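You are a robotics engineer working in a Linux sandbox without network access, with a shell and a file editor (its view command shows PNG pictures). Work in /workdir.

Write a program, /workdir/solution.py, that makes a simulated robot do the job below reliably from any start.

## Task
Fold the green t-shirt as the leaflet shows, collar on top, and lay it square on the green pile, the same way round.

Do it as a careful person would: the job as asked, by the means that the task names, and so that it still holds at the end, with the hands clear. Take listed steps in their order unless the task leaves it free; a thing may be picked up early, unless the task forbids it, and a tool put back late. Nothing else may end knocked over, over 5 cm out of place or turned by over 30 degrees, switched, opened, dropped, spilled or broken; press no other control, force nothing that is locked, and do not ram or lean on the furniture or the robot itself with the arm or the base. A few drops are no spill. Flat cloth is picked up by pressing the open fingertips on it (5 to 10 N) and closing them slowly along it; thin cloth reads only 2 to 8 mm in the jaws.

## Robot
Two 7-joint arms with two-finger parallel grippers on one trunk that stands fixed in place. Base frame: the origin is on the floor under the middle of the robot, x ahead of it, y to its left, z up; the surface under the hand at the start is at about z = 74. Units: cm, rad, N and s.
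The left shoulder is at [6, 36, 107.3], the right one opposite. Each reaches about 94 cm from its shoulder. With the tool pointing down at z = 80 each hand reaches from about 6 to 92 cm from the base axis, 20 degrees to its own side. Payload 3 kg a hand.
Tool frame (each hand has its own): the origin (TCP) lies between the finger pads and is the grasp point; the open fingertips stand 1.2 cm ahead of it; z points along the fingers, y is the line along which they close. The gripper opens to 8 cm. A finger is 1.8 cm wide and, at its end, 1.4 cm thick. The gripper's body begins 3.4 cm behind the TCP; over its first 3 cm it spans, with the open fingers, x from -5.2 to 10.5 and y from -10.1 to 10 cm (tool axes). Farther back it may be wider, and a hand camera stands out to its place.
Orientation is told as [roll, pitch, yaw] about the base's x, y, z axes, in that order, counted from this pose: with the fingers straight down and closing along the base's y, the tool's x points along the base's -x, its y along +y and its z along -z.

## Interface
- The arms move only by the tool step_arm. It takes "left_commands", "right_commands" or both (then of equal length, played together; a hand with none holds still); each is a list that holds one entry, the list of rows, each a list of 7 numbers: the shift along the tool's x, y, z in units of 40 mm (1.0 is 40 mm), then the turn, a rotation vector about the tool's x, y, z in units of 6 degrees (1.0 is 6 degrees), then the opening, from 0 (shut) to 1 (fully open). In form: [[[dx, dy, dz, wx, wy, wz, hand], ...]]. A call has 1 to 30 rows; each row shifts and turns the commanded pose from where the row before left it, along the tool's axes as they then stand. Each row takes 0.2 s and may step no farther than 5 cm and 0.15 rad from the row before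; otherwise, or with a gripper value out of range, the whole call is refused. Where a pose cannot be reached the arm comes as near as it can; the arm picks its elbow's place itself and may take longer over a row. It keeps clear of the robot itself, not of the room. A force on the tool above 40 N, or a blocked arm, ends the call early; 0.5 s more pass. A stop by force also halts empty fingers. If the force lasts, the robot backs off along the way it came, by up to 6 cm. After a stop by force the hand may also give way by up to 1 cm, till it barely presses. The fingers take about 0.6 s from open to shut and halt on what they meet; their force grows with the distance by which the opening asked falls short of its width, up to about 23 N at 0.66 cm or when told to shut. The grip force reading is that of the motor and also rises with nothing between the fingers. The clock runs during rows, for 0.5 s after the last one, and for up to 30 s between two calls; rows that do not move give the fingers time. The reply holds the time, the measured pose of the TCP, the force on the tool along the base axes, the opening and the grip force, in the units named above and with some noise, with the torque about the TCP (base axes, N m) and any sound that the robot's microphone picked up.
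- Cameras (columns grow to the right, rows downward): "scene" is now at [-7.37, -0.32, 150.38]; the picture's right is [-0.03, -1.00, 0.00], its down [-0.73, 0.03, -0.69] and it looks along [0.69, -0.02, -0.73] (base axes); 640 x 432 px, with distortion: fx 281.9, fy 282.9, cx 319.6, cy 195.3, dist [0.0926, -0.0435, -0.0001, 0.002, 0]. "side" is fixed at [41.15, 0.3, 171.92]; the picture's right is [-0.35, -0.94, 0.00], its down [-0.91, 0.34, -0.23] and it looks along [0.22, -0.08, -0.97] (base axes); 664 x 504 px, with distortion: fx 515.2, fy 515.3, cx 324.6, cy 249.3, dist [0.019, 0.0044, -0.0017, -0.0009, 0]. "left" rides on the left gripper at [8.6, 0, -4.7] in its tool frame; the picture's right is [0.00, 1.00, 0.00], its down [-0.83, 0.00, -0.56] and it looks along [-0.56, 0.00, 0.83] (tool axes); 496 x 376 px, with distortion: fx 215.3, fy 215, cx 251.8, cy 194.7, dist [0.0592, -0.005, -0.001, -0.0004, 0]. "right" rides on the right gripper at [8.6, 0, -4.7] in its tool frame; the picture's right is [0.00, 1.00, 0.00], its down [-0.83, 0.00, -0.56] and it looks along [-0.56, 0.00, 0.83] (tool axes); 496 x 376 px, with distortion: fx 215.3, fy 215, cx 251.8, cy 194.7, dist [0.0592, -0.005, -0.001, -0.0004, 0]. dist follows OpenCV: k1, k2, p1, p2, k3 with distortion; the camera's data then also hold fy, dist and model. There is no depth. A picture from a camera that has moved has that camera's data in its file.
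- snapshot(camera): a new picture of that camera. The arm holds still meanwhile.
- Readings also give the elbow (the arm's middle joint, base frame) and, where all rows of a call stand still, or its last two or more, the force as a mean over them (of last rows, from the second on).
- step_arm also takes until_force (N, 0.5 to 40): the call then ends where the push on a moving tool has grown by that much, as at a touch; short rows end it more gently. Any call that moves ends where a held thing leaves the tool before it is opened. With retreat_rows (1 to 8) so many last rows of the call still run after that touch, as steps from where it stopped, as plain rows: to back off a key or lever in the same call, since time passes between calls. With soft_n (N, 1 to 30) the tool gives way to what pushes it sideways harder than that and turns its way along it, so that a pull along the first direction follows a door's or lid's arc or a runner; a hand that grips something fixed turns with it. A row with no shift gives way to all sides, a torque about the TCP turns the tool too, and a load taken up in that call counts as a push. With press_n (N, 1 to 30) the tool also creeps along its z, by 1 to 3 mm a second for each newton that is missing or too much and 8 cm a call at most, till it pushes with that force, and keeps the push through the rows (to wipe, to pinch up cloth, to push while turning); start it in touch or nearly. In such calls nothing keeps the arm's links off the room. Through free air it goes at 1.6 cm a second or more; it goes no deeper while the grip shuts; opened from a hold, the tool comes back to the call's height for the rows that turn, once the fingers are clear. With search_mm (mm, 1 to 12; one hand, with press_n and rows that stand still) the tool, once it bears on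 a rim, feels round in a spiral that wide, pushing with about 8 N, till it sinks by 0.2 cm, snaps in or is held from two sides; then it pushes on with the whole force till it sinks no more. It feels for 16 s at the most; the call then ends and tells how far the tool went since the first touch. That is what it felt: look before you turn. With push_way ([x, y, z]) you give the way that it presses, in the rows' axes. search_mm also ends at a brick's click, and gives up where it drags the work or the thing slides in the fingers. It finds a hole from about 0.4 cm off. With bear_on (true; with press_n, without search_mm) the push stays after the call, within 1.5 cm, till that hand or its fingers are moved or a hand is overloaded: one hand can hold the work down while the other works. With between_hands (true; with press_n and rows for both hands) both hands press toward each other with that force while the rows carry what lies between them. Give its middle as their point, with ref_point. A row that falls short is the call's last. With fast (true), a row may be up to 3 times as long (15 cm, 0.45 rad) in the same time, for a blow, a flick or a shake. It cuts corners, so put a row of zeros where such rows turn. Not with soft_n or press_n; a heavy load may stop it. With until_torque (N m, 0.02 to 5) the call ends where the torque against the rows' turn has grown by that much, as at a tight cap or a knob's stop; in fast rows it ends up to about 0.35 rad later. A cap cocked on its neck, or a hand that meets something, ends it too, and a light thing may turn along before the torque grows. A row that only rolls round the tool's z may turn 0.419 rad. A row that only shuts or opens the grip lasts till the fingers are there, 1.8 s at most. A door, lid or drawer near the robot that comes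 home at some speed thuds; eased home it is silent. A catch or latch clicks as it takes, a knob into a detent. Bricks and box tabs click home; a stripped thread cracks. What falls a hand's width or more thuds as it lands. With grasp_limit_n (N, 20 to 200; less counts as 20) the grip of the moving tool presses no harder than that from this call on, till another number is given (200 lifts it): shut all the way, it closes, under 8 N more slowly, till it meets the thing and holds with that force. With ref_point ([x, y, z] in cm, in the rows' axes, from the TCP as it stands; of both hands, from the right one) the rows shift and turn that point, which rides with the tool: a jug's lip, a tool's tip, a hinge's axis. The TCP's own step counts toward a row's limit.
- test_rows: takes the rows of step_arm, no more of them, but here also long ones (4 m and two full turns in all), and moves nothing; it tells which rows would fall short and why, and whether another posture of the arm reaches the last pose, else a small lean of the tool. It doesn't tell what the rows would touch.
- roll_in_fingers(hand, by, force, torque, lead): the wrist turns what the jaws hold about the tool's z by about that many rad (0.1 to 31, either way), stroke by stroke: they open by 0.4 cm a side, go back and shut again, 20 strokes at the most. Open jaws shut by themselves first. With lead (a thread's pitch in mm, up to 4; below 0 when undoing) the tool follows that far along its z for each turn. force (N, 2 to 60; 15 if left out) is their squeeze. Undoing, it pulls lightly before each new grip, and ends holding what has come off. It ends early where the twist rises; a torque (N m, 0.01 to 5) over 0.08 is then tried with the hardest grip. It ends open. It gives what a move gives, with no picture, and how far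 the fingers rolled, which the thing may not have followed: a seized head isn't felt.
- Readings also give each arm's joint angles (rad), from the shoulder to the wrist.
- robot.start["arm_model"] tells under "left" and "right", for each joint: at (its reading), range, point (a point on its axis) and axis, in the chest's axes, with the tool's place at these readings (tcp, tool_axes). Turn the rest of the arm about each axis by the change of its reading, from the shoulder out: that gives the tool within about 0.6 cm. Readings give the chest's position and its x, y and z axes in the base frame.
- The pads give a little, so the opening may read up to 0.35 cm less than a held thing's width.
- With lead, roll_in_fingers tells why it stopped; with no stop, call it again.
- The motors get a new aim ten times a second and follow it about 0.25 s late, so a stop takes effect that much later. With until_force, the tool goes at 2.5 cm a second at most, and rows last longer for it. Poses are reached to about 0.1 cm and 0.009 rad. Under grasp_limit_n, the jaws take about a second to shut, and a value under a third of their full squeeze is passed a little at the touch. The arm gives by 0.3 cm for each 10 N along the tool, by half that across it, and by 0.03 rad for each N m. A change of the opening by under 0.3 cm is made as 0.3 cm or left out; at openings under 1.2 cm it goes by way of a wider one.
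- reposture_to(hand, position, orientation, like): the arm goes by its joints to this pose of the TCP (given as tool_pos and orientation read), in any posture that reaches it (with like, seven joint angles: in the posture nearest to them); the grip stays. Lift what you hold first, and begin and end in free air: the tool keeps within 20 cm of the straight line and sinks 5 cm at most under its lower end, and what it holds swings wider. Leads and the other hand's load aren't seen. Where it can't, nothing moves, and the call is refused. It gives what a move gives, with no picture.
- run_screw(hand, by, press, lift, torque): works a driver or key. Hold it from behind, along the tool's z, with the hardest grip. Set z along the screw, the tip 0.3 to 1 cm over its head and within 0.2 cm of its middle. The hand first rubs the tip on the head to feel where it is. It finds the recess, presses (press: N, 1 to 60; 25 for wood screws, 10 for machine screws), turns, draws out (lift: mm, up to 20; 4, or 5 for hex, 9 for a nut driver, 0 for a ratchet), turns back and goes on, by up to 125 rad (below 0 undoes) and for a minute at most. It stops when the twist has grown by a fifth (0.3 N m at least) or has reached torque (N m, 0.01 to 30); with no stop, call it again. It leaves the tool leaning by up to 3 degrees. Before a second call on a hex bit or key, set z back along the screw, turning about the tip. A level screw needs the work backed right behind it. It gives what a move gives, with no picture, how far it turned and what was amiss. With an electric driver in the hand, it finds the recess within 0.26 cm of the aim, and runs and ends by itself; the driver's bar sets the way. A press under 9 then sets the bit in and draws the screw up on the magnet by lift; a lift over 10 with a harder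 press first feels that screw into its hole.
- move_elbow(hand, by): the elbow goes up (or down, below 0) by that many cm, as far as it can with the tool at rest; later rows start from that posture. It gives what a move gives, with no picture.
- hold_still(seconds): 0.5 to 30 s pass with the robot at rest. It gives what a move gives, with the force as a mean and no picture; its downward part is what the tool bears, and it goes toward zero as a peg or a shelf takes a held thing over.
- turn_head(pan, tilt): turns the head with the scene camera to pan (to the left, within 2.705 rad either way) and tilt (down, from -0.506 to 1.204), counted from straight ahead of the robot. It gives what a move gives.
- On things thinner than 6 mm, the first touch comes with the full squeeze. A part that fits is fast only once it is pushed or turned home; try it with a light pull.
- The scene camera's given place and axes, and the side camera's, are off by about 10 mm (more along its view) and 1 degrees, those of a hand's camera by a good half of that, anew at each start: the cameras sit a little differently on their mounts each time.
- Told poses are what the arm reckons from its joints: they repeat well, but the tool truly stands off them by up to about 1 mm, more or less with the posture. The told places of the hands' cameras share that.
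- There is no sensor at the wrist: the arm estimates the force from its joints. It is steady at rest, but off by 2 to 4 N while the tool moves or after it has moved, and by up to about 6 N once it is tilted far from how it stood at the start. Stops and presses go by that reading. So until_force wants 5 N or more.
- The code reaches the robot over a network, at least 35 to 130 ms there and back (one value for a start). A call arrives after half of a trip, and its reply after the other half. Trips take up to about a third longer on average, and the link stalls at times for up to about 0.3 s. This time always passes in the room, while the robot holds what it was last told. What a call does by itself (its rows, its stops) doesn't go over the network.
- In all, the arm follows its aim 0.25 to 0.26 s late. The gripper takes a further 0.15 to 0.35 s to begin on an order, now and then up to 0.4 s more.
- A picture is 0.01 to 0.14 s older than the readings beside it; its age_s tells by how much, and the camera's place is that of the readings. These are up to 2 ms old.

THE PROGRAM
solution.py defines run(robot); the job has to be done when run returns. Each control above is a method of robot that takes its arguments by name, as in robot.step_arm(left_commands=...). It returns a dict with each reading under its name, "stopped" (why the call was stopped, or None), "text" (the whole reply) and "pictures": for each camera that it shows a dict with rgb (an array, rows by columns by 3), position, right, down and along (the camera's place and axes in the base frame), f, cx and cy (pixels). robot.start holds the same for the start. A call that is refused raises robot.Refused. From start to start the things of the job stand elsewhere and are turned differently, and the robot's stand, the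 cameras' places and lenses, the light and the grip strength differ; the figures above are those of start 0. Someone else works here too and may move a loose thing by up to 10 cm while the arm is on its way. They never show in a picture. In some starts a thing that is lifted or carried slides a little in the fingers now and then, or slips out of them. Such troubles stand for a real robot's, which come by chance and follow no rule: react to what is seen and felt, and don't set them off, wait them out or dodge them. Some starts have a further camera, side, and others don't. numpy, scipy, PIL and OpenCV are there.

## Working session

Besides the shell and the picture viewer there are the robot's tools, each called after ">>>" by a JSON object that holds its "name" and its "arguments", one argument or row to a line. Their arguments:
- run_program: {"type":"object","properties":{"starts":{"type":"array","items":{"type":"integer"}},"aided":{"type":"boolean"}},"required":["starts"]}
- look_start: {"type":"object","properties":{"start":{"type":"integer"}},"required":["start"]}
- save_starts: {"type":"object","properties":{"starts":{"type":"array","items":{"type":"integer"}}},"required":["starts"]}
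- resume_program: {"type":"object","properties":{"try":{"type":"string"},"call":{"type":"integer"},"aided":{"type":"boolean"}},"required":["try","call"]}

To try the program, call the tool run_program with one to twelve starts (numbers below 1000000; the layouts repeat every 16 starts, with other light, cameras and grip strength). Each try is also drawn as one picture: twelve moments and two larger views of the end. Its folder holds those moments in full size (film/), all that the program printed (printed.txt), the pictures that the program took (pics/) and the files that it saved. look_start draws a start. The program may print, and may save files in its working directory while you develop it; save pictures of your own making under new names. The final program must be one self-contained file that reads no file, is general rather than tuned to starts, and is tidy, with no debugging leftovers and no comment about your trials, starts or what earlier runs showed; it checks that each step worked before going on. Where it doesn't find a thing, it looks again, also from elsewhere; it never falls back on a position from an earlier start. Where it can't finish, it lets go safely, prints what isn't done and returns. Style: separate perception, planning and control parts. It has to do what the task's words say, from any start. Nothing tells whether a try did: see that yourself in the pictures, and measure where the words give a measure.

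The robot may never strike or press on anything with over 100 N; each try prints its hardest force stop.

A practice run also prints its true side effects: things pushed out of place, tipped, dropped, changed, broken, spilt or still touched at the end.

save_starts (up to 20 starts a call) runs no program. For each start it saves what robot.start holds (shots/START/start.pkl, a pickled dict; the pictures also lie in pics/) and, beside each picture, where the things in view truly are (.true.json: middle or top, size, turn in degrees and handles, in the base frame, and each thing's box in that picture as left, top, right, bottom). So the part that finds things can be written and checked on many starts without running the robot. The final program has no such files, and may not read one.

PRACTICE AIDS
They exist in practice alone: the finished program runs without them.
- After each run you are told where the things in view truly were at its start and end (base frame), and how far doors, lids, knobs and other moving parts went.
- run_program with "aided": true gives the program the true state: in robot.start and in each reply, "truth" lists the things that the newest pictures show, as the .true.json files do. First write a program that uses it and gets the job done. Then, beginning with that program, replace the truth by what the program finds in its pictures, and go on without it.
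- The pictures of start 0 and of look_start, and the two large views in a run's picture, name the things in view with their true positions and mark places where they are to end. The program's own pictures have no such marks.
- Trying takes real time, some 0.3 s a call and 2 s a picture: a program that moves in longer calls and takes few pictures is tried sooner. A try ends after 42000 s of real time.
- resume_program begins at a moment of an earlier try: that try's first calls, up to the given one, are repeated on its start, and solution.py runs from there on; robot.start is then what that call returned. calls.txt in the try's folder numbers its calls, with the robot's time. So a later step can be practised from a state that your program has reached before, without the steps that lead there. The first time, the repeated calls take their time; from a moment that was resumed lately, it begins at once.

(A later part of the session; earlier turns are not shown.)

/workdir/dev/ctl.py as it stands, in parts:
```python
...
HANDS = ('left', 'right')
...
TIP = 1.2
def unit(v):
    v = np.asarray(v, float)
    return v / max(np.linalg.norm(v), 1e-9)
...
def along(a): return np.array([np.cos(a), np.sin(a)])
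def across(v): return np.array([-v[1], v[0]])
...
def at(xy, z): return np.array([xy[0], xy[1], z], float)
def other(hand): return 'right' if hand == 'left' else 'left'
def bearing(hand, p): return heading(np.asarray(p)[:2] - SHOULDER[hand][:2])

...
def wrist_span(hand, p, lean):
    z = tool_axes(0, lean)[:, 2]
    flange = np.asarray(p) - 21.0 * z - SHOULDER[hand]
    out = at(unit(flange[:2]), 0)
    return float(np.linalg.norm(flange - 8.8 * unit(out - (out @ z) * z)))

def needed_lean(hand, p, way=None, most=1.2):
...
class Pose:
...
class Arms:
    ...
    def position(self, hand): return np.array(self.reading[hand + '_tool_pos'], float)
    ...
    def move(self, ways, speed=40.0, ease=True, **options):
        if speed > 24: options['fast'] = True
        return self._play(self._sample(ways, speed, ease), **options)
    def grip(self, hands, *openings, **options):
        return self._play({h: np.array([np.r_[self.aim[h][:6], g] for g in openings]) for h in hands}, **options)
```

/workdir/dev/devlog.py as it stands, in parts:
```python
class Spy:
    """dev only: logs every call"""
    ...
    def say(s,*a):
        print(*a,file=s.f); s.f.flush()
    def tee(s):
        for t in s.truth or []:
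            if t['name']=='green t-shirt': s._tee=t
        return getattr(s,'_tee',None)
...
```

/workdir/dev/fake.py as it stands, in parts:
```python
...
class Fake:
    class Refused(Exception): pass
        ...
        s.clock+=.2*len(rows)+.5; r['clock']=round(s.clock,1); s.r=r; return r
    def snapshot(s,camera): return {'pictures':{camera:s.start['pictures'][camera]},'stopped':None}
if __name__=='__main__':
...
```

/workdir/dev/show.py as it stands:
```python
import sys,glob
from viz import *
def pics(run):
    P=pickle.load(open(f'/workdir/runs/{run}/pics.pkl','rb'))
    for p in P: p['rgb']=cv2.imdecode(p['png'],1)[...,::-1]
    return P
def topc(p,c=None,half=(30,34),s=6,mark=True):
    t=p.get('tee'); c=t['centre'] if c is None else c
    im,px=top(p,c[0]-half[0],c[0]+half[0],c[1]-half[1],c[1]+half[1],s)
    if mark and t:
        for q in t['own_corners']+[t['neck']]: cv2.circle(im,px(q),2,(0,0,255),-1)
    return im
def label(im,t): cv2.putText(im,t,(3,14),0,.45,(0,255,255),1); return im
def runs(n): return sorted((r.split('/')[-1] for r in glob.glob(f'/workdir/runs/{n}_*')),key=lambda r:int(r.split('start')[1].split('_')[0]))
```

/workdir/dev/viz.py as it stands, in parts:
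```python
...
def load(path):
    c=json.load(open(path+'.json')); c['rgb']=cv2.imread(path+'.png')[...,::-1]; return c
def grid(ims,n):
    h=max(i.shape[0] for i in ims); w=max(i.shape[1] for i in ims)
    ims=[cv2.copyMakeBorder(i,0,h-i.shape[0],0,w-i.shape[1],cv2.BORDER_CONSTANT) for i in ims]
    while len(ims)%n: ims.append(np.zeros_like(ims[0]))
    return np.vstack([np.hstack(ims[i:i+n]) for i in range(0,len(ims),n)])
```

View /workdir/pics/a.png

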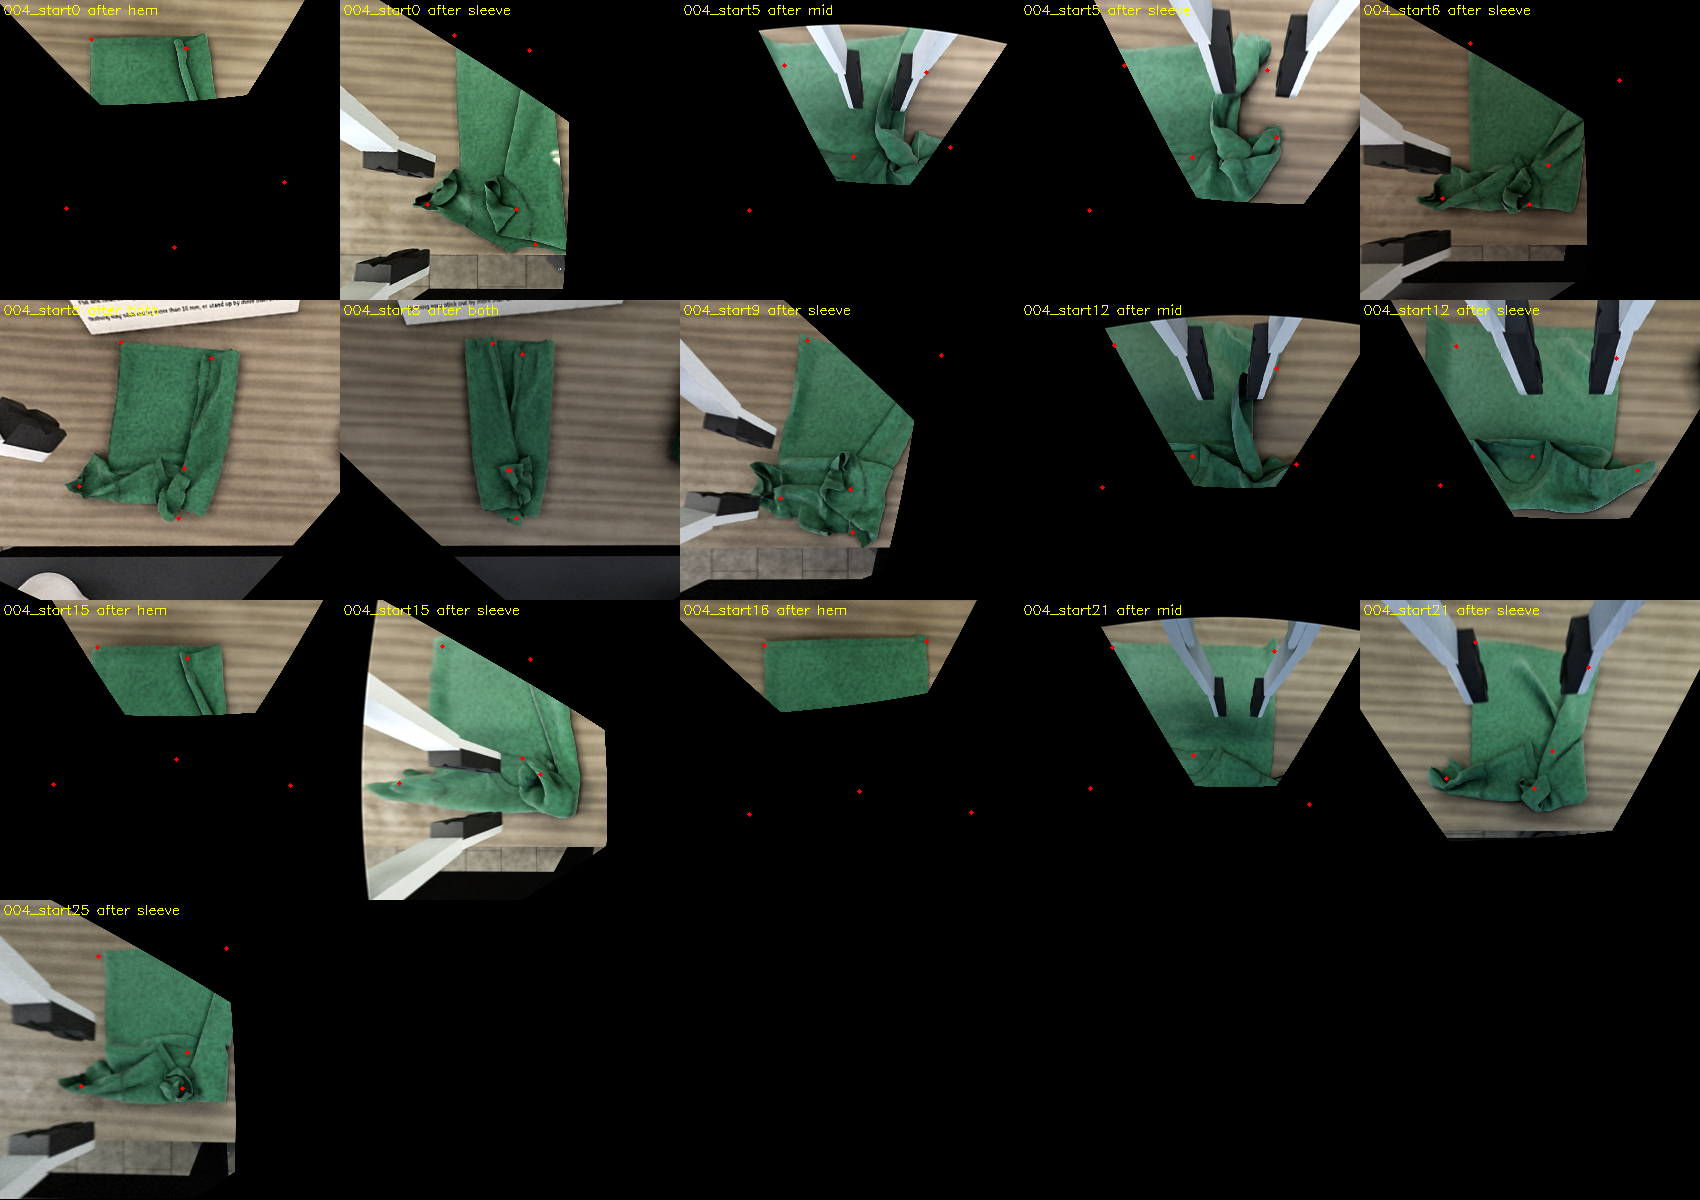

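```bash
cd /workdir/dev; sed -n '41,45p' ../runs/004_start0/calls.txt; cat > exlib.py <<'EOF'
import traceback
Z=74.0
PARK={'left':np.array([35,55,108.]),'right':np.array([35,-55,108.])}
def park(A,*hands): A.move({h:[Pose(at(A.position(h),max(95,A.position(h)[2]))),Pose(PARK[h],bearing(h,PARK[h])*0.5)] for h in hands},speed=60)
def look(S,A,h,c,tag,hgt=42,yaw=None):
    S.tag=tag
    yaw=bearing(h,c) if yaw is None else yaw
    p=at(c-along(yaw)*3,Z+hgt-7)
    lean=-0.3*along(yaw)
    while wrist_span(h,p,lean)>69: p[:2]-=along(yaw); lean*=0.93
    while wrist_span(h,p,lean)<25: p[:2]+=along(yaw)
    w={h:[Pose(at(A.position(h),max(88,A.position(h)[2]))),Pose(p,yaw,1,lean)]}
    o=other(h)
    if np.linalg.norm(A.position(o)-PARK[o])>5: w[o]=[Pose(at(A.position(o)+unit(PARK[o]-A.position(o))*15,max(90,A.position(o)[2]))),Pose(PARK[o],bearing(o,PARK[o])*0.5)]
    A.move(w,speed=60); S.snapshot(camera=h)
def corners(S):
    t=S.tee(); return np.array(t['own_corners']+[t['neck']])
def pinch(S,A,spots,opening=3.0,z=75.25,shift=None,pics=False):
    """spots: hand->(xy, yaw)"""
    ways={}; down={}
    for h,(p,yaw) in spots.items():
        lean=needed_lean(h,at(p,Z+TIP),along(yaw),0.32)
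        ways[h]=[Pose(at(A.position(h),max(84,A.position(h)[2]))),Pose(at(p,83),yaw,opening/8,lean),Pose(at(p,z+1.3),lean=lean)]
        down[h]=Pose(at(p,z),lean=lean)
    A.move(ways,speed=45); A.move(down,speed=3.5,ease=False)
    if pics:
        for h in spots: S.snapshot(camera=h)
    if shift is None: A.grip(list(spots),0)
    else: A.move({h:Pose(at(spots[h][0]+shift[h],z),grip=0,lean=down[h].lean) for h in spots},speed=2,ease=False); A.grip(list(spots),0)
    if pics:
        for h in spots: S.snapshot(camera=h)
def let_go(A,hands,opening=3.0):
    A.grip(hands,opening/8)
    A.move({h:Pose(A.aim[h][:3]+[0,0,9],lean=A.aim[h][4:6]) for h in hands},speed=24)
def run(robot):
    S=Spy(robot)
    try: body(S,Arms(S))
    except Exception:
        S.say(traceback.format_exc()); print('EXC',traceback.format_exc()[-150:])
EOF
cat > e4.py <<'EOF'
def body(S,A):
    S.snapshot(camera='left'); oc=corners(S)[:,:2]
    S.tag='hempinch'
    pinch(S,A,{'left':(oc[0]+[-0.5,-1.6],-np.pi/2),'right':(oc[1]+[-0.5,1.6],np.pi/2)},3.0,pics=True)
    d=(A.position('left')[1]-A.position('right')[1])/2; yc=10
    S.tag='lift'
    A.move({h:[Pose(A.position(h)+[-4,0,6])] for h in HANDS},speed=20)
    for h in HANDS: S.snapshot(camera=h)
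    A.move({h:[Pose([52,yc+s*d,102]),Pose([36,yc+s*d,122])] for h,s in zip(HANDS,(1,-1))},speed=30)
    S.tag='hang'; S.snapshot(camera='scene')
    A.move({h:[Pose([33,yc+s*d,117]),Pose([45,yc+s*d,104]),Pose([66,yc+s*d,82]),Pose([75,yc+s*d,76.2])] for h,s in zip(HANDS,(1,-1))},speed=22)
    S.tag='laid'
    for h in HANDS: S.snapshot(camera=h)
    let_go(A,HANDS)
    look(S,A,'left',np.array([53,yc]),'flat')
EOF
cat ctl.py devlog.py exlib.py e4.py > ../solution.py; python3 fake.py 0; tail -3 /tmp/f/log.txt | cut -c1-150
```

```text
41 53.5 s step_arm
42 55.8 s step_arm
43 57.5 s step_arm
44 57.6 s snapshot
45 60.5 s step_arm
#19 0s clk14.9 [flat]  L[50.4, 11.5, 109.0] F[0.0, 0.0, 0.0] w8.0 R[35.0, -55.0, 108.0] F[0.0, 0.0, 0.0] w3.0
        T [[58.2, -6.6, 74.2], [67.3, -5.0, 74.2], [70.4, -2.3, 74.1], [52.1, -3.9, 74.1]] [64.2, 9.0, 74.2] 81.3 0.2
#20 snap left [flat] pic10
```

>>> {"name": "resume_program", "arguments": {
  "try": "004_start0",
  "call": 43,
  "aided": true
}}

```text
start 0: the program ran to its end; ended at 76 s after 20 calls; force stops 0; side effects: none; picture: runs/005_start0/film.png
truly, at the start (base frame, cm): green t-shirt middle [60.9, -0.6, 76.8], its own corners (two of the hem, then the upper outer ends) [[58.2, -6.6, 74.2], [67.3, -5.0, 74.2], [70.4, -2.3, 74.1], [52.1, -3.9, 74.1]], the middle of its top edge [64.2, 9.0, 74.2], 20% lying open; folded green t-shirt middle [48.6, -24.8, 77.1], turned -64.0 degrees; folded green t-shirt middle [49.8, -25.3, 75.0], turned -67.0 degrees
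truly, at the end (base frame, cm): green t-shirt middle [54.1, 9.2, 74.5], its own corners (two of the hem, then the upper outer ends) [[76.1, 25.3, 74.5], [76.1, -5.5, 74.8], [46.7, -12.2, 74.3], [41.5, 31.0, 75.3]], the middle of its top edge [34.8, 9.1, 74.2], 92% lying open
```

```bash
cd /workdir/dev; cat ../runs/005_start0/log.txt | grep -v snap | cut -c1-150; python3 -c "
from show import *
P=pics('005_start0')
ims=[label(np.ascontiguousarray(p['rgb'][...,::-1][100:,100:400]),p['tag']+p['cam']) for p in P[1:7]+P[8:10]]
a=grid(ims,4); b=grid([P[7]['rgb'][...,::-1][:420,100:540],topc(P[-1],s=7)],2)
cv2.imwrite('../pics/a.png',grid([a,b],1))"
```

```text
#2 14s clk60.8 [hempinch]  L[69.8, 34.6, 76.5] F[-0.5, 0.9, 0.5] w3.02 R[70.2, 6.3, 76.4] F[-1.7, 0.1, 1.4] w2.98
        T [[70.3, 36.4, 74.2], [70.8, 4.6, 74.2], [37.5, -5.4, 75.2], [37.8, 41.6, 76.6]] [30.5, 19.5, 74.2] 77.2 0.92
#3 26s clk61.7 [hempinch]  L[69.8, 34.6, 75.4] F[0.0, 1.1, 3.5] w3.04 R[70.2, 6.2, 75.4] F[-1.4, 0.7, 5.1] w2.98
        T [[70.3, 36.4, 74.2], [70.8, 4.5, 74.2], [37.5, -5.4, 75.2], [37.8, 41.6, 76.6]] [30.5, 19.5, 74.2] 77.2 0.93
#6 47s clk63.0 [hempinch]  L[69.9, 34.6, 75.4] F[-0.6, 1.1, 4.3] w0.28 R[70.2, 6.3, 75.4] F[-1.4, 1.5, 6.3] w0.31
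        T [[70.0, 36.4, 74.1], [70.1, 4.7, 74.7], [38.3, -5.1, 75.2], [37.8, 41.4, 76.6]] [30.3, 19.6, 74.2] 77.2 0.93
#9 70s clk64.4 [lift]  L[65.9, 34.5, 81.4] F[-0.9, 0.7, -0.2] w0.28 R[66.2, 6.4, 81.3] F[-1.6, 0.3, 1.2] w0.31
        T [[66.0, 36.1, 79.9], [66.0, 4.8, 80.6], [38.3, -5.1, 75.2], [37.8, 41.4, 76.6]] [30.3, 19.6, 74.2] 81.5 0.84
#12 111s clk67.2 [lift]  L[36.0, 24.3, 122.0] F[0.4, -0.1, -0.1] w0.28 R[35.9, -4.1, 121.9] F[0.1, 1.2, 0.3] w0.31
        T [[36.1, 25.9, 120.5], [35.7, -5.7, 121.1], [33.0, -8.9, 85.7], [32.7, 28.4, 86.3]] [32.2, 9.6, 79.9] 122.0 0.17
#14 169s clk71.3 [hang]  L[75.0, 24.0, 76.0] F[-1.5, 0.3, -0.7] w0.28 R[74.9, -4.1, 76.0] F[-0.5, 0.0, 0.1] w0.31
        T [[75.1, 25.6, 74.6], [74.8, -5.6, 75.4], [46.7, -12.2, 74.2], [41.5, 31.0, 75.3]] [34.8, 9.2, 74.2] 77.1 0.91
#17 185s clk72.6 [laid]  L[75.0, 24.0, 76.1] F[-1.4, 0.2, -0.7] w2.98 R[74.9, -4.1, 76.2] F[-0.7, -0.4, 0.2] w3.01
        T [[76.1, 25.3, 74.6], [75.9, -5.3, 74.9], [46.7, -12.2, 74.3], [41.5, 31.0, 75.3]] [34.8, 9.1, 74.2] 77.0 0.92
#18 197s clk73.7 [laid]  L[75.0, 24.0, 85.0] F[-0.6, -0.1, -1.1] w2.98 R[74.9, -4.1, 85.1] F[-2.2, 0.4, 0.2] w3.01
        T [[76.1, 25.3, 74.5], [76.1, -5.5, 74.8], [46.7, -12.2, 74.3], [41.5, 31.0, 75.3]] [34.8, 9.1, 74.2] 77.0 0.92
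#19 202s clk76.0 [flat]  L[50.4, 11.5, 108.8] F[-0.3, 0.9, -0.8] w8.0 R[35.0, -55.0, 107.9] F[-0.6, -1.1, 2.0] w3.01
        T [[76.1, 25.3, 74.5], [76.1, -5.5, 74.8], [46.7, -12.2, 74.3], [41.5, 31.0, 75.3]] [34.8, 9.1, 74.2] 77.0 0.92
```

View /workdir/pics/a.png

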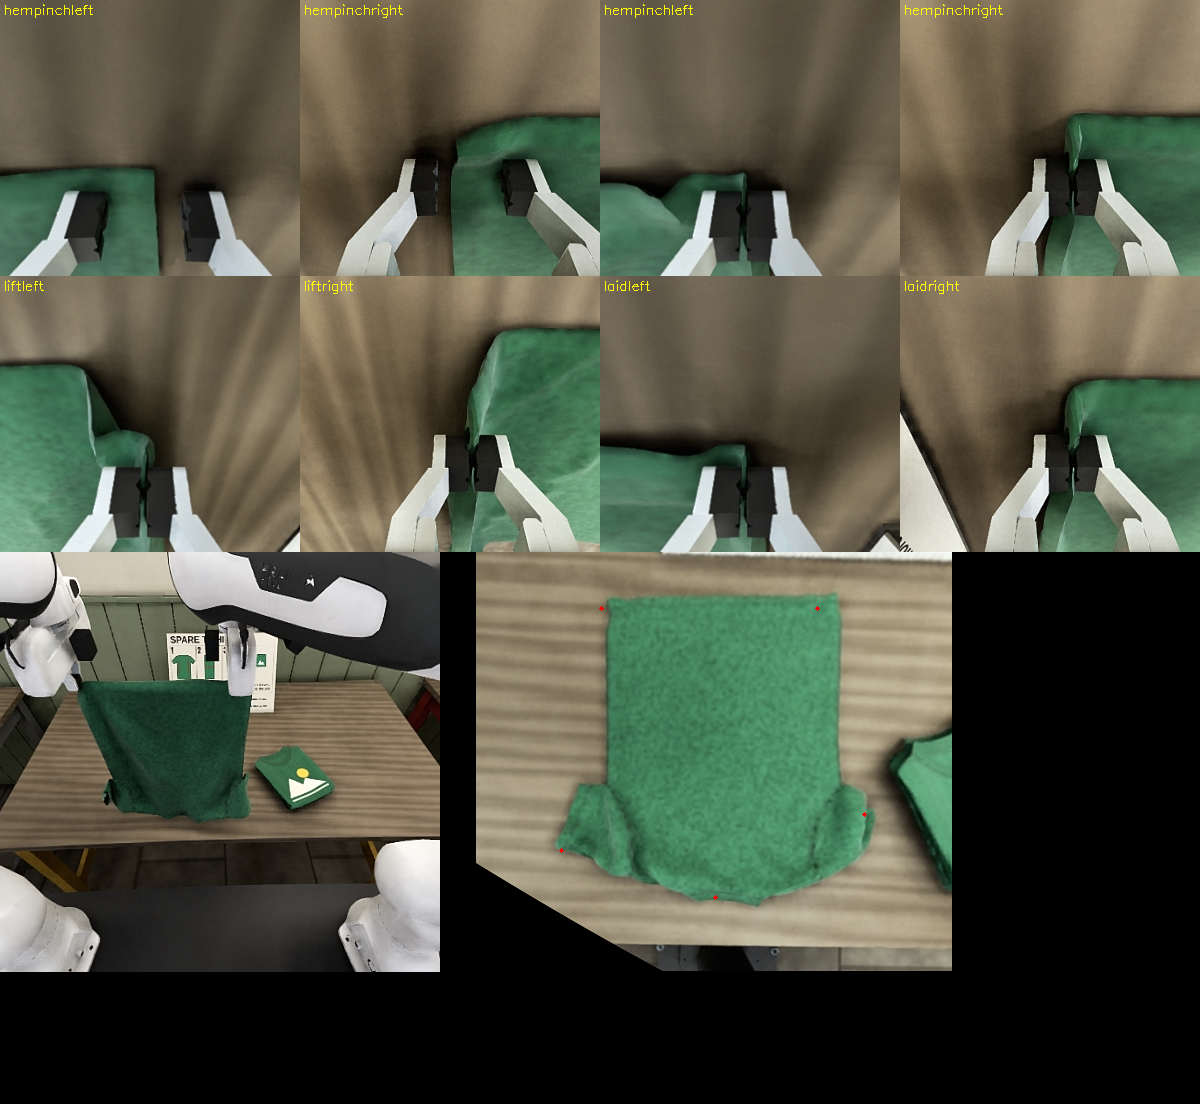

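```bash
cd /workdir/dev
tail -3 ../runs/005_start0/calls.txt; python3 -c "
from show import *
P=pics('004_start16')
ims=[label(cv2.resize(np.ascontiguousarray(p['rgb'][...,::-1]),(400,300)),p['tag']+p['cam']) for p in P[0:9]]
cv2.imwrite('../pics/a.png',grid(ims,3))"
```

```text
61 73.7 s step_arm
62 76.0 s step_arm
63 76.2 s snapshot
```

View /workdir/pics/a.png

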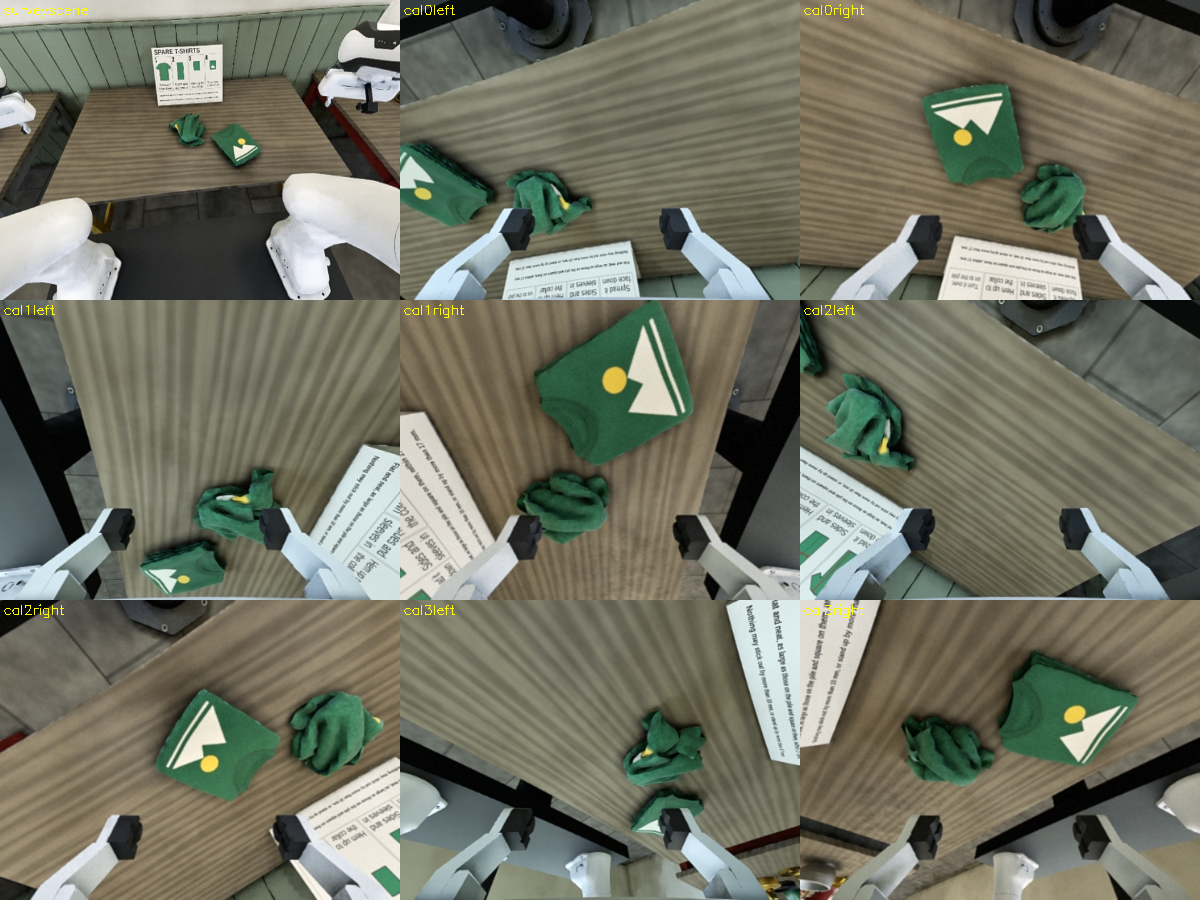

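```bash
cd /workdir/dev; cat > per.py <<'EOF'
from scipy.optimize import least_squares

class View:
    def __init__(self, picture, camera, mount=None):
        self.rgb, self.camera, self.lens = picture['rgb'], camera, picture
        self.told_axes = np.array([picture['right'], picture['down'], picture['along']], float).T
        self.told_place = np.array(picture['position'], float)
        self.remount(np.zeros(6) if mount is None else mount)
    def remount(self, mount):
        self.place = self.told_place + self.told_axes @ mount[:3]
        self.axes = self.told_axes @ cv2.Rodrigues(np.array(mount[3:], float))[0]
    def project(self, points):
        q = (np.asarray(points, float) - self.place) @ self.axes
        depth = np.maximum(q[..., 2], 1e-3)
        x, y = q[..., 0] / depth, q[..., 1] / depth
        k1, k2, p1, p2, k3 = self.lens['dist']
        r2 = x * x + y * y
        outside = r2 > 2.6
        r2 = np.minimum(r2, 2.6)
        gain = 1 + r2 * (k1 + r2 * (k2 + r2 * k3))
        u = self.lens['f'] * (x * gain + 2 * p1 * x * y + p2 * (r2 + 2 * x * x)) + self.lens['cx']
        v = self.lens['fy'] * (y * gain + 2 * p2 * x * y + p1 * (r2 + 2 * y * y)) + self.lens['cy']
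        return np.clip(np.stack([np.where(outside, -1e3, u), v], -1), -1e4, 1e4)
    def sample(self, points):
        uv = self.project(points).astype(np.float32)
        height, width = self.rgb.shape[:2]
        seen = (uv[..., 0] > 1) & (uv[..., 0] < width - 2) & (uv[..., 1] > 1) & (uv[..., 1] < height - 2)
        return cv2.remap(np.ascontiguousarray(self.rgb), uv[..., 0], uv[..., 1], cv2.INTER_LINEAR).astype(np.float32), seen

class Chart:
    """A view resampled on a plane; cell (row, col) lies at origin + (row, col) * cell in the plane's axes."""
    def __init__(self, view, low, high, z=None, cell=0.25, frame=None):
        self.origin, self.cell = np.array(low, float), cell
        a, b = np.meshgrid(np.arange(low[0], high[0], cell), np.arange(low[1], high[1], cell), indexing='ij')
        self.xy = np.stack([a, b], -1)
        points = np.stack([a, b, np.full_like(a, z)], -1) if frame is None else frame[0] + self.xy @ frame[1:]
        self.rgb, self.seen = view.sample(points)
        red, green, blue = np.moveaxis(cv2.GaussianBlur(self.rgb, (0, 0), 0.6), -1, 0)
        self.greenness = (green - red) / (green + red + 8)
        self.green = (self.greenness > 0.17) & (green > blue * 0.98) & self.seen
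    def cells(self, xy):
        return np.clip(np.round((np.asarray(xy) - self.origin) / self.cell).astype(int), 0, np.array(self.seen.shape) - 1)

def disc(radius):
    return cv2.getStructuringElement(cv2.MORPH_ELLIPSE, (2 * radius + 1, 2 * radius + 1))
def blobs(mask, least=1):
    count, labels, stats, _ = cv2.connectedComponentsWithStats(mask.astype(np.uint8), connectivity=4)
    order = 1 + np.argsort(-stats[1:, cv2.CC_STAT_AREA])
    return [labels == k for k in order if stats[k, cv2.CC_STAT_AREA] >= least]
def hull(mask):
    out = np.zeros(mask.shape, np.uint8)
    cv2.fillConvexPoly(out, cv2.convexHull(cv2.findNonZero(mask.astype(np.uint8))), 1)
    return out > 0
def grow(mask, cells):
    operation = cv2.dilate if cells > 0 else cv2.erode
    return operation(mask.astype(np.uint8), disc(abs(int(cells)))) > 0
def filled(mask):
    out = np.zeros(mask.shape, np.uint8)
    cv2.drawContours(out, cv2.findContours(mask.astype(np.uint8), cv2.RETR_EXTERNAL, cv2.CHAIN_APPROX_SIMPLE)[0], -1, 1, -1)
    return out > 0

def print_marks(view, near, z):
    """Three marks of the print on the pile (the sun and the two ends of the white part), or None."""
    chart = Chart(view, near - 20, near + 20, z, 0.2)
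    red, green, blue = np.moveaxis(chart.rgb, -1, 0)
    yellow = (red - blue > 0.42 * red) & (red > 0.9 * green) & (green > 0.68 * red) & (red > 90) & chart.seen
    body = filled(grow(grow(chart.green, 3), -3))
    for sun in blobs(yellow & body, 4 / 0.04):
        middle = chart.xy[sun].mean(0)
        close = np.linalg.norm(chart.xy - middle, axis=-1) < 14.5
        base = np.median(red[chart.green & close])
        top = np.percentile(red[sun], 60)
        bright = (red > (base + top) / 2) & close & grow(body, -1) & ~grow(sun, 2)
        parts = [b for b in blobs(bright, 3 / 0.04)]
        if not parts or not 6 < sun.sum() * 0.04 < 20:
            continue
        white = np.any(parts, axis=0)
        if not 40 < white.sum() * 0.04 < 110 or not chart.seen[grow(white | sun, 4)].all():
            continue
        weight = np.clip((red - base) / (np.median(red[white]) - base) * 2 - 0.5, 0, 1) * grow(white, 2) * ~grow(sun, 2)
        xy, w = chart.xy[weight > 0], weight[weight > 0]
        centre = np.average(xy, 0, w)
        spread, axes = np.linalg.eigh(np.cov(xy.T, aweights=w))
        arm = axes[:, 1] * np.sqrt(spread[1]) * np.sign(across(middle - centre) @ axes[:, 1])
        return np.array([middle, centre + arm, centre - arm]), white.sum() * 0.04
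    return None

def calibrate(views, near, top):
    """Fits each camera's mount error and the pile's height so that all views agree on the print."""
    names = sorted({v.camera for v in views})
    mounts = {n: np.zeros(6) for n in names}
    for _ in range(2):
        found = [(v, print_marks(v, near, top)) for v in views]
        found = [(v, m) for v, m in found if m is not None]
        usual = np.median([m[1] for _, m in found])
        found = [(v, m[0]) for v, m in found if abs(m[1] / usual - 1) < 0.2]
        pixels = [v.project(np.c_[m, np.full(3, top)]) for v, m in found]
        scale = np.concatenate([np.repeat([1.0, 0.017] if n == 'scene' else [0.55, 0.01], 3) for n in names])
        def misfit(x):
            marks = np.c_[x[:6].reshape(3, 2), np.full(3, x[6])]
            out = [x[7:], [(x[6] - top) / 2]]
            for (v, _), uv in zip(found, pixels):
                k = 6 * names.index(v.camera)
                v.remount(x[7 + k:13 + k] * scale[k:k + 6])
                error = v.project(marks) - uv
                shift = error.mean(0)
                out += [shift / 0.5, (error - shift).ravel() / 0.35]
            return np.concatenate(out)
        first = np.r_[np.mean([m for _, m in found], 0).ravel(), top, np.zeros(len(scale))]
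        fit = least_squares(misfit, first, loss='soft_l1', f_scale=2.0, max_nfev=12)
        top, near = fit.x[6], fit.x[:6].reshape(3, 2).mean(0)
        mounts = {n: (fit.x[7:] * scale)[6 * i:6 * i + 6] for i, n in enumerate(names)}
        for v in views:
            v.remount(mounts[v.camera])
    return mounts, fit.x[:6].reshape(3, 2), top, np.sqrt(np.mean(fit.fun[len(scale) + 1:] ** 2)), [v.camera for v, _ in found]
EOF
cat ctl.py per.py > lib.py; cat > t.py <<'EOF'
from show import *
from lib import *
np.set_printoptions(precision=2,suppress=True)
import time
for r in runs('004'):
    P=pics(r); V=[View(p,p['cam']) for p in P[:9]]
    pl=[t for t in P[0]['truth'] if t['name'].startswith('folded')]; pl=max(pl,key=lambda t:t['centre'][2])
    t0=time.time()
    m,marks,top,res,used=calibrate(V,np.array(pl['centre'][:2]),78.0)
    a=np.radians(pl['yaw']); R=np.array([[np.cos(a),np.sin(a)],[-np.sin(a),np.cos(a)]])
    print(r,f'{time.time()-t0:.1f}s top {top:.2f} res {res:.2f}',''.join(u[0] for u in used),((marks-pl['centre'][:2])@R.T).ravel(), 'L',m['left']*[1,1,1,57,57,57])
EOF
python3 t.py
```

```text
Traceback (most recent call last):
  File "/workdir/dev/t.py", line 7, in <module>
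    pl=[t for t in P[0]['truth'] if t['name'].startswith('folded')]; pl=max(pl,key=lambda t:t['centre'][2])
                                                                        ~~~^^^^^^^^^^^^^^^^^^^^^^^^^^^^^^^^
ValueError: max() iterable argument is empty
```

```bash
cd /workdir/dev; cat >> show.py <<'EOF'
def piletruth(r):
    i=int(r.split('start')[1].split('_')[0])%16
    T=json.load(open(f'/workdir/shots/{i}/pics/000_scene.true.json'))['things']
    return max([t for t in T if t['name'].startswith('folded')],key=lambda t:t['centre'][2])
EOF
sed -i 's/^    pl=\[t for.*/    pl=piletruth(r)/' t.py; python3 t.py
```

```text
004_start0 0.3s top 77.40 res 1.12 srrrr [ 2.6  -1.67 -3.87 -5.97  2.59 -6.61] L [-0. -0. -0. -0. -0.  0.]
004_start5 0.1s top 78.00 res 0.00 s [ 2.17 -1.12 -4.09 -5.22  2.26 -6.08] L [0. 0. 0. 0. 0. 0.]
004_start6 0.2s top 77.80 res 0.57 srrr [ 2.8  -1.66 -3.74 -5.99  2.79 -6.75] L [ 0.  0.  0.  0.  0. -0.]
004_start8 0.2s top 77.34 res 0.66 srrr [ 2.43 -1.89 -3.94 -6.03  2.43 -6.87] L [-0. -0.  0. -0. -0. -0.]
004_start9 0.2s top 77.98 res 0.31 srr [ 2.17 -2.34 -4.1  -6.31  2.17 -7.15] L [ 0. -0.  0.  0. -0.  0.]
004_start12 0.2s top 78.34 res 0.93 srrr [ 2.97 -1.61 -3.67 -5.93  2.91 -6.7 ] L [-0. -0.  0. -0.  0.  0.]
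004_start13 0.2s top 78.11 res 0.21 sr [ 2.6  -2.06 -3.6  -6.23  2.82 -7.07] L [-0. -0. -0. -0. -0. -0.]
004_start15 0.1s top 81.16 res 0.67 sr [ 1.53 -4.38 -4.27 -8.18  1.63 -8.88] L [ 0.  0. -0.  0.  0.  0.]
004_start16 0.3s top 77.34 res 0.82 srrrr [ 2.78 -1.63 -3.68 -5.97  2.75 -6.6 ] L [ 0. -0.  0.  0.  0. -0.]
004_start21 0.1s top 78.00 res 0.00 s [ 0.64 -1.74 -5.66 -5.81  0.68 -6.73] L [0. 0. 0. 0. 0. 0.]
004_start25 0.2s top 78.57 res 0.51 srr [ 2.51 -2.61 -3.76 -6.57  2.53 -7.45] L [-0. -0. -0. -0.  0.  0.]
004_start29 0.1s top 79.05 res 0.21 sr [ 2.39 -2.23 -3.7  -6.22  2.55 -7.09] L [-0. -0. -0.  0.  0.  0.]
```

```bash
cd /workdir/dev; cat >> exlib.py <<'EOF'
def arc(p,q,h,z1,n=8,z0=75.3):
    return [at(p+(q-p)*(1-np.cos(t))/2,z0+h*np.sin(t)+(z1-z0)*t/np.pi) for t in np.linspace(0,np.pi,n+1)[1:]]
def fold(S,A,h,p,q,yaw0,yaw1,z1,opening=2.6,hf=0.8,speed=16,z=75.25):
    p=np.array(p,float);q=np.array(q,float)
    pinch(S,A,{h:(p,yaw0)},opening,z=z)
    pts=arc(p,q,hf*np.linalg.norm(q-p)/2,z1)
    A.move({h:[Pose(w,yaw0+(yaw1-yaw0)*(i+1)/len(pts)) for i,w in enumerate(pts)]},speed=speed)
    S.snapshot(camera=h); let_go(A,[h])
EOF
cat > e5.py <<'EOF'
def body(S,A):
    r=S.test_rows(right_commands=[[[0,0,0,0,0,0,1],[-30,0,0,0,0,0,1]]]); S.say({k:v for k,v in r.items() if k!='truth'})
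    r=S.test_rows(right_commands=[[[0,0,0,0,0,0,1],[-1,0,0,0,0,0,1]]]); S.say({k:v for k,v in r.items() if k!='truth'})
    c=np.array([55,9.6]); park(A,'left')
    S.tag='Rhem'; fold(S,A,'right',[73.5,-5.7],[73.5,6.0],0,0,76.0); look(S,A,'right',c,'Rhem')
    S.tag='Rsl'; fold(S,A,'right',[46,-12.4],[46,12.0],0,0,76.2); look(S,A,'left',c,'Rsl')
    S.tag='Lsl'; fold(S,A,'left',[45.5,29.6],[45.5,9.2],0.28,-0.28,76.5); look(S,A,'left',c,'Lsl')
    oc=corners(S)
    S.tag='Lhem'; fold(S,A,'left',[73.5,oc[0,1]],[73.5,38.8-oc[0,1]],0,0,76.0); look(S,A,'left',c,'Lhem')
    oc=corners(S); hm=(oc[0,:2]+oc[1,:2])/2
    S.tag='half'; fold(S,A,'left',[hm[0]-.3,9.8],[oc[4,0]+3.5,9.6],-np.pi/2,-np.pi/2,77.5,3.0,hf=0.85,speed=22); look(S,A,'right',np.array([46,9.6]),'half',32)
EOF
cat ctl.py devlog.py exlib.py e5.py > ../solution.py; cat >> fake.py <<'EOF'
EOF
sed -i 's/    def snapshot(s,camera)/    def test_rows(s,**kw): return {"text":"","stopped":None}\n    def snapshot(s,camera)/' fake.py; python3 fake.py 0; tail -3 /tmp/f/log.txt | cut -c1-150
```

```text
#47 0s clk50.2 [half]  L[35.0, 55.0, 108.0] F[0.0, 0.0, 0.0] w3.0 R[44.0, 7.3, 99.0] F[0.0, 0.0, 0.0] w8.0
        T [[58.2, -6.6, 74.2], [67.3, -5.0, 74.2], [70.4, -2.3, 74.1], [52.1, -3.9, 74.1]] [64.2, 9.0, 74.2] 81.3 0.2
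#48 snap right [half] pic9
```

>>> {"name": "resume_program", "arguments": {
  "try": "005_start0",
  "call": 62,
  "aided": true
}}

```text
start 0: the program ran to its end; ended at 141 s after 48 calls; force stops 1, the hardest at 40 N; side effects: none; picture: runs/006_start0/film.png
truly, at the start (base frame, cm): green t-shirt middle [60.9, -0.6, 76.8], its own corners (two of the hem, then the upper outer ends) [[58.2, -6.6, 74.2], [67.3, -5.0, 74.2], [70.4, -2.3, 74.1], [52.1, -3.9, 74.1]], the middle of its top edge [64.2, 9.0, 74.2], 20% lying open; folded green t-shirt middle [48.6, -24.8, 77.1], turned -64.0 degrees; folded green t-shirt middle [49.8, -25.3, 75.0], turned -67.0 degrees
truly, at the end (base frame, cm): green t-shirt middle [49.7, 7.8, 75.2], its own corners (two of the hem, then the upper outer ends) [[51.9, 8.8, 75.4], [53.4, 10.8, 75.7], [49.9, -12.3, 74.2], [46.7, 10.9, 75.4]], the middle of its top edge [35.5, 8.3, 74.2], 46% lying open; folded green t-shirt middle [48.6, -24.9, 77.1], turned -64.0 degrees; folded green t-shirt middle [49.9, -25.3, 75.0], turned -67.0 degrees
```

```bash
cd /workdir/dev; cat ../runs/006_start0/log.txt | grep -v snap | grep -v "  T " | cut -c1-330 | awk 'NR<=2 || NR%2==0' | head -50;  grep "  T " ../runs/006_start0/log.txt | tail -1; python3 -c "
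from show import *
P=pics('006_start0')
a=grid([label(cv2.resize(np.ascontiguousarray(p['rgb'][...,::-1]),(330,250)),p['tag']) for p in P[0::2]],5)
b=grid([label(topc(p,[55,9.6],(28,27),6),p['tag']) for p in P[1::2]],5)
cv2.imwrite('../pics/a.png',grid([a,b],1))"
```

```text
{'stopped': None, 'text': 'right hand would fall short: row 2 (row 2: the arm is stretched; short by 76.4 cm and 0.0 rad; no clear posture reaches the last pose from here)', 'right hand would fall short': 'row 2 (row 2: the arm is stretched; short by 76.4 cm and 0.0 rad; no clear posture reaches the last pose from here)', 'pictu
{'stopped': None, 'text': 'every row is in reach', 'every row is in reach': '', 'pictures': {}}
#4 17s clk80.7 [Rhem]  R[73.5, -5.8, 76.4] F[-1.4, 1.6, 0.8] w2.71
#6 65s clk83.5 [Rhem]  R[73.6, -5.9, 75.4] F[-0.5, 1.0, 7.2] w0.37
#9 130s clk86.7 [Rhem]  R[73.6, 5.8, 75.8] F[-1.5, -1.6, 1.3] w2.96
#11 160s clk89.4 [Rhem]  R[53.0, 7.4, 108.9] F[0.5, 0.4, 3.4] w7.98
#14 195s clk92.9 [Rsl]  R[46.0, -12.2, 75.6] F[-4.4, 1.8, 8.8] w2.54
#16 251s clk97.2 [Rsl]  R[46.0, 12.0, 76.2] F[-0.9, 0.6, 0.9] w0.0
#19 267s clk99.6 [Rsl]  R[46.0, 11.9, 85.2] F[-1.2, -0.4, 2.4] w3.0
#22 284s clk104.6 [Lsl]  L[45.3, 29.8, 76.9] F[-1.0, -0.2, 0.5] w2.65
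#24 348s clk108.1 [Lsl]  L[45.3, 29.5, 75.5] F[-0.2, -0.1, 2.4] w0.23
#27 418s clk112.1 [Lsl]  L[45.2, 9.0, 76.7] F[1.0, 0.5, 0.0] w3.02
#29 437s clk114.5 [Lsl]  L[52.3, 11.0, 109.2] F[-0.7, 0.4, -0.8] w8.0
#32 469s clk117.5 [Lhem]  L[73.3, 24.0, 75.4] F[-0.2, 0.2, 4.1] w2.62
#34 521s clk120.6 [Lhem]  L[73.3, 14.5, 76.1] F[-0.7, 0.2, -0.7] w0.0
#37 536s clk123.0 [Lhem]  L[73.3, 14.6, 85.0] F[-0.1, -0.4, -0.6] w3.0
#40 546s clk126.3 [half]  L[74.6, 9.6, 76.7] F[-1.7, 1.2, -0.1] w2.95
#42 655s clk132.8 [half]  L[74.6, 9.7, 75.5] F[0.4, -0.2, 4.1] w0.28
#45 748s clk137.2 [half]  L[38.8, 9.5, 77.7] F[0.8, -0.6, -0.1] w2.96
#47 774s clk140.8 [half]  L[35.0, 55.0, 108.2] F[-0.4, 1.1, -0.7] w2.96 R[43.9, 7.4, 99.1] F[-0.2, 0.3, 2.5] w7.94
        T [[51.9, 8.8, 75.4], [53.4, 10.8, 75.7], [49.9, -12.3, 74.2], [46.7, 10.9, 75.4]] [35.5, 8.3, 74.2] 80.5 0.46
```

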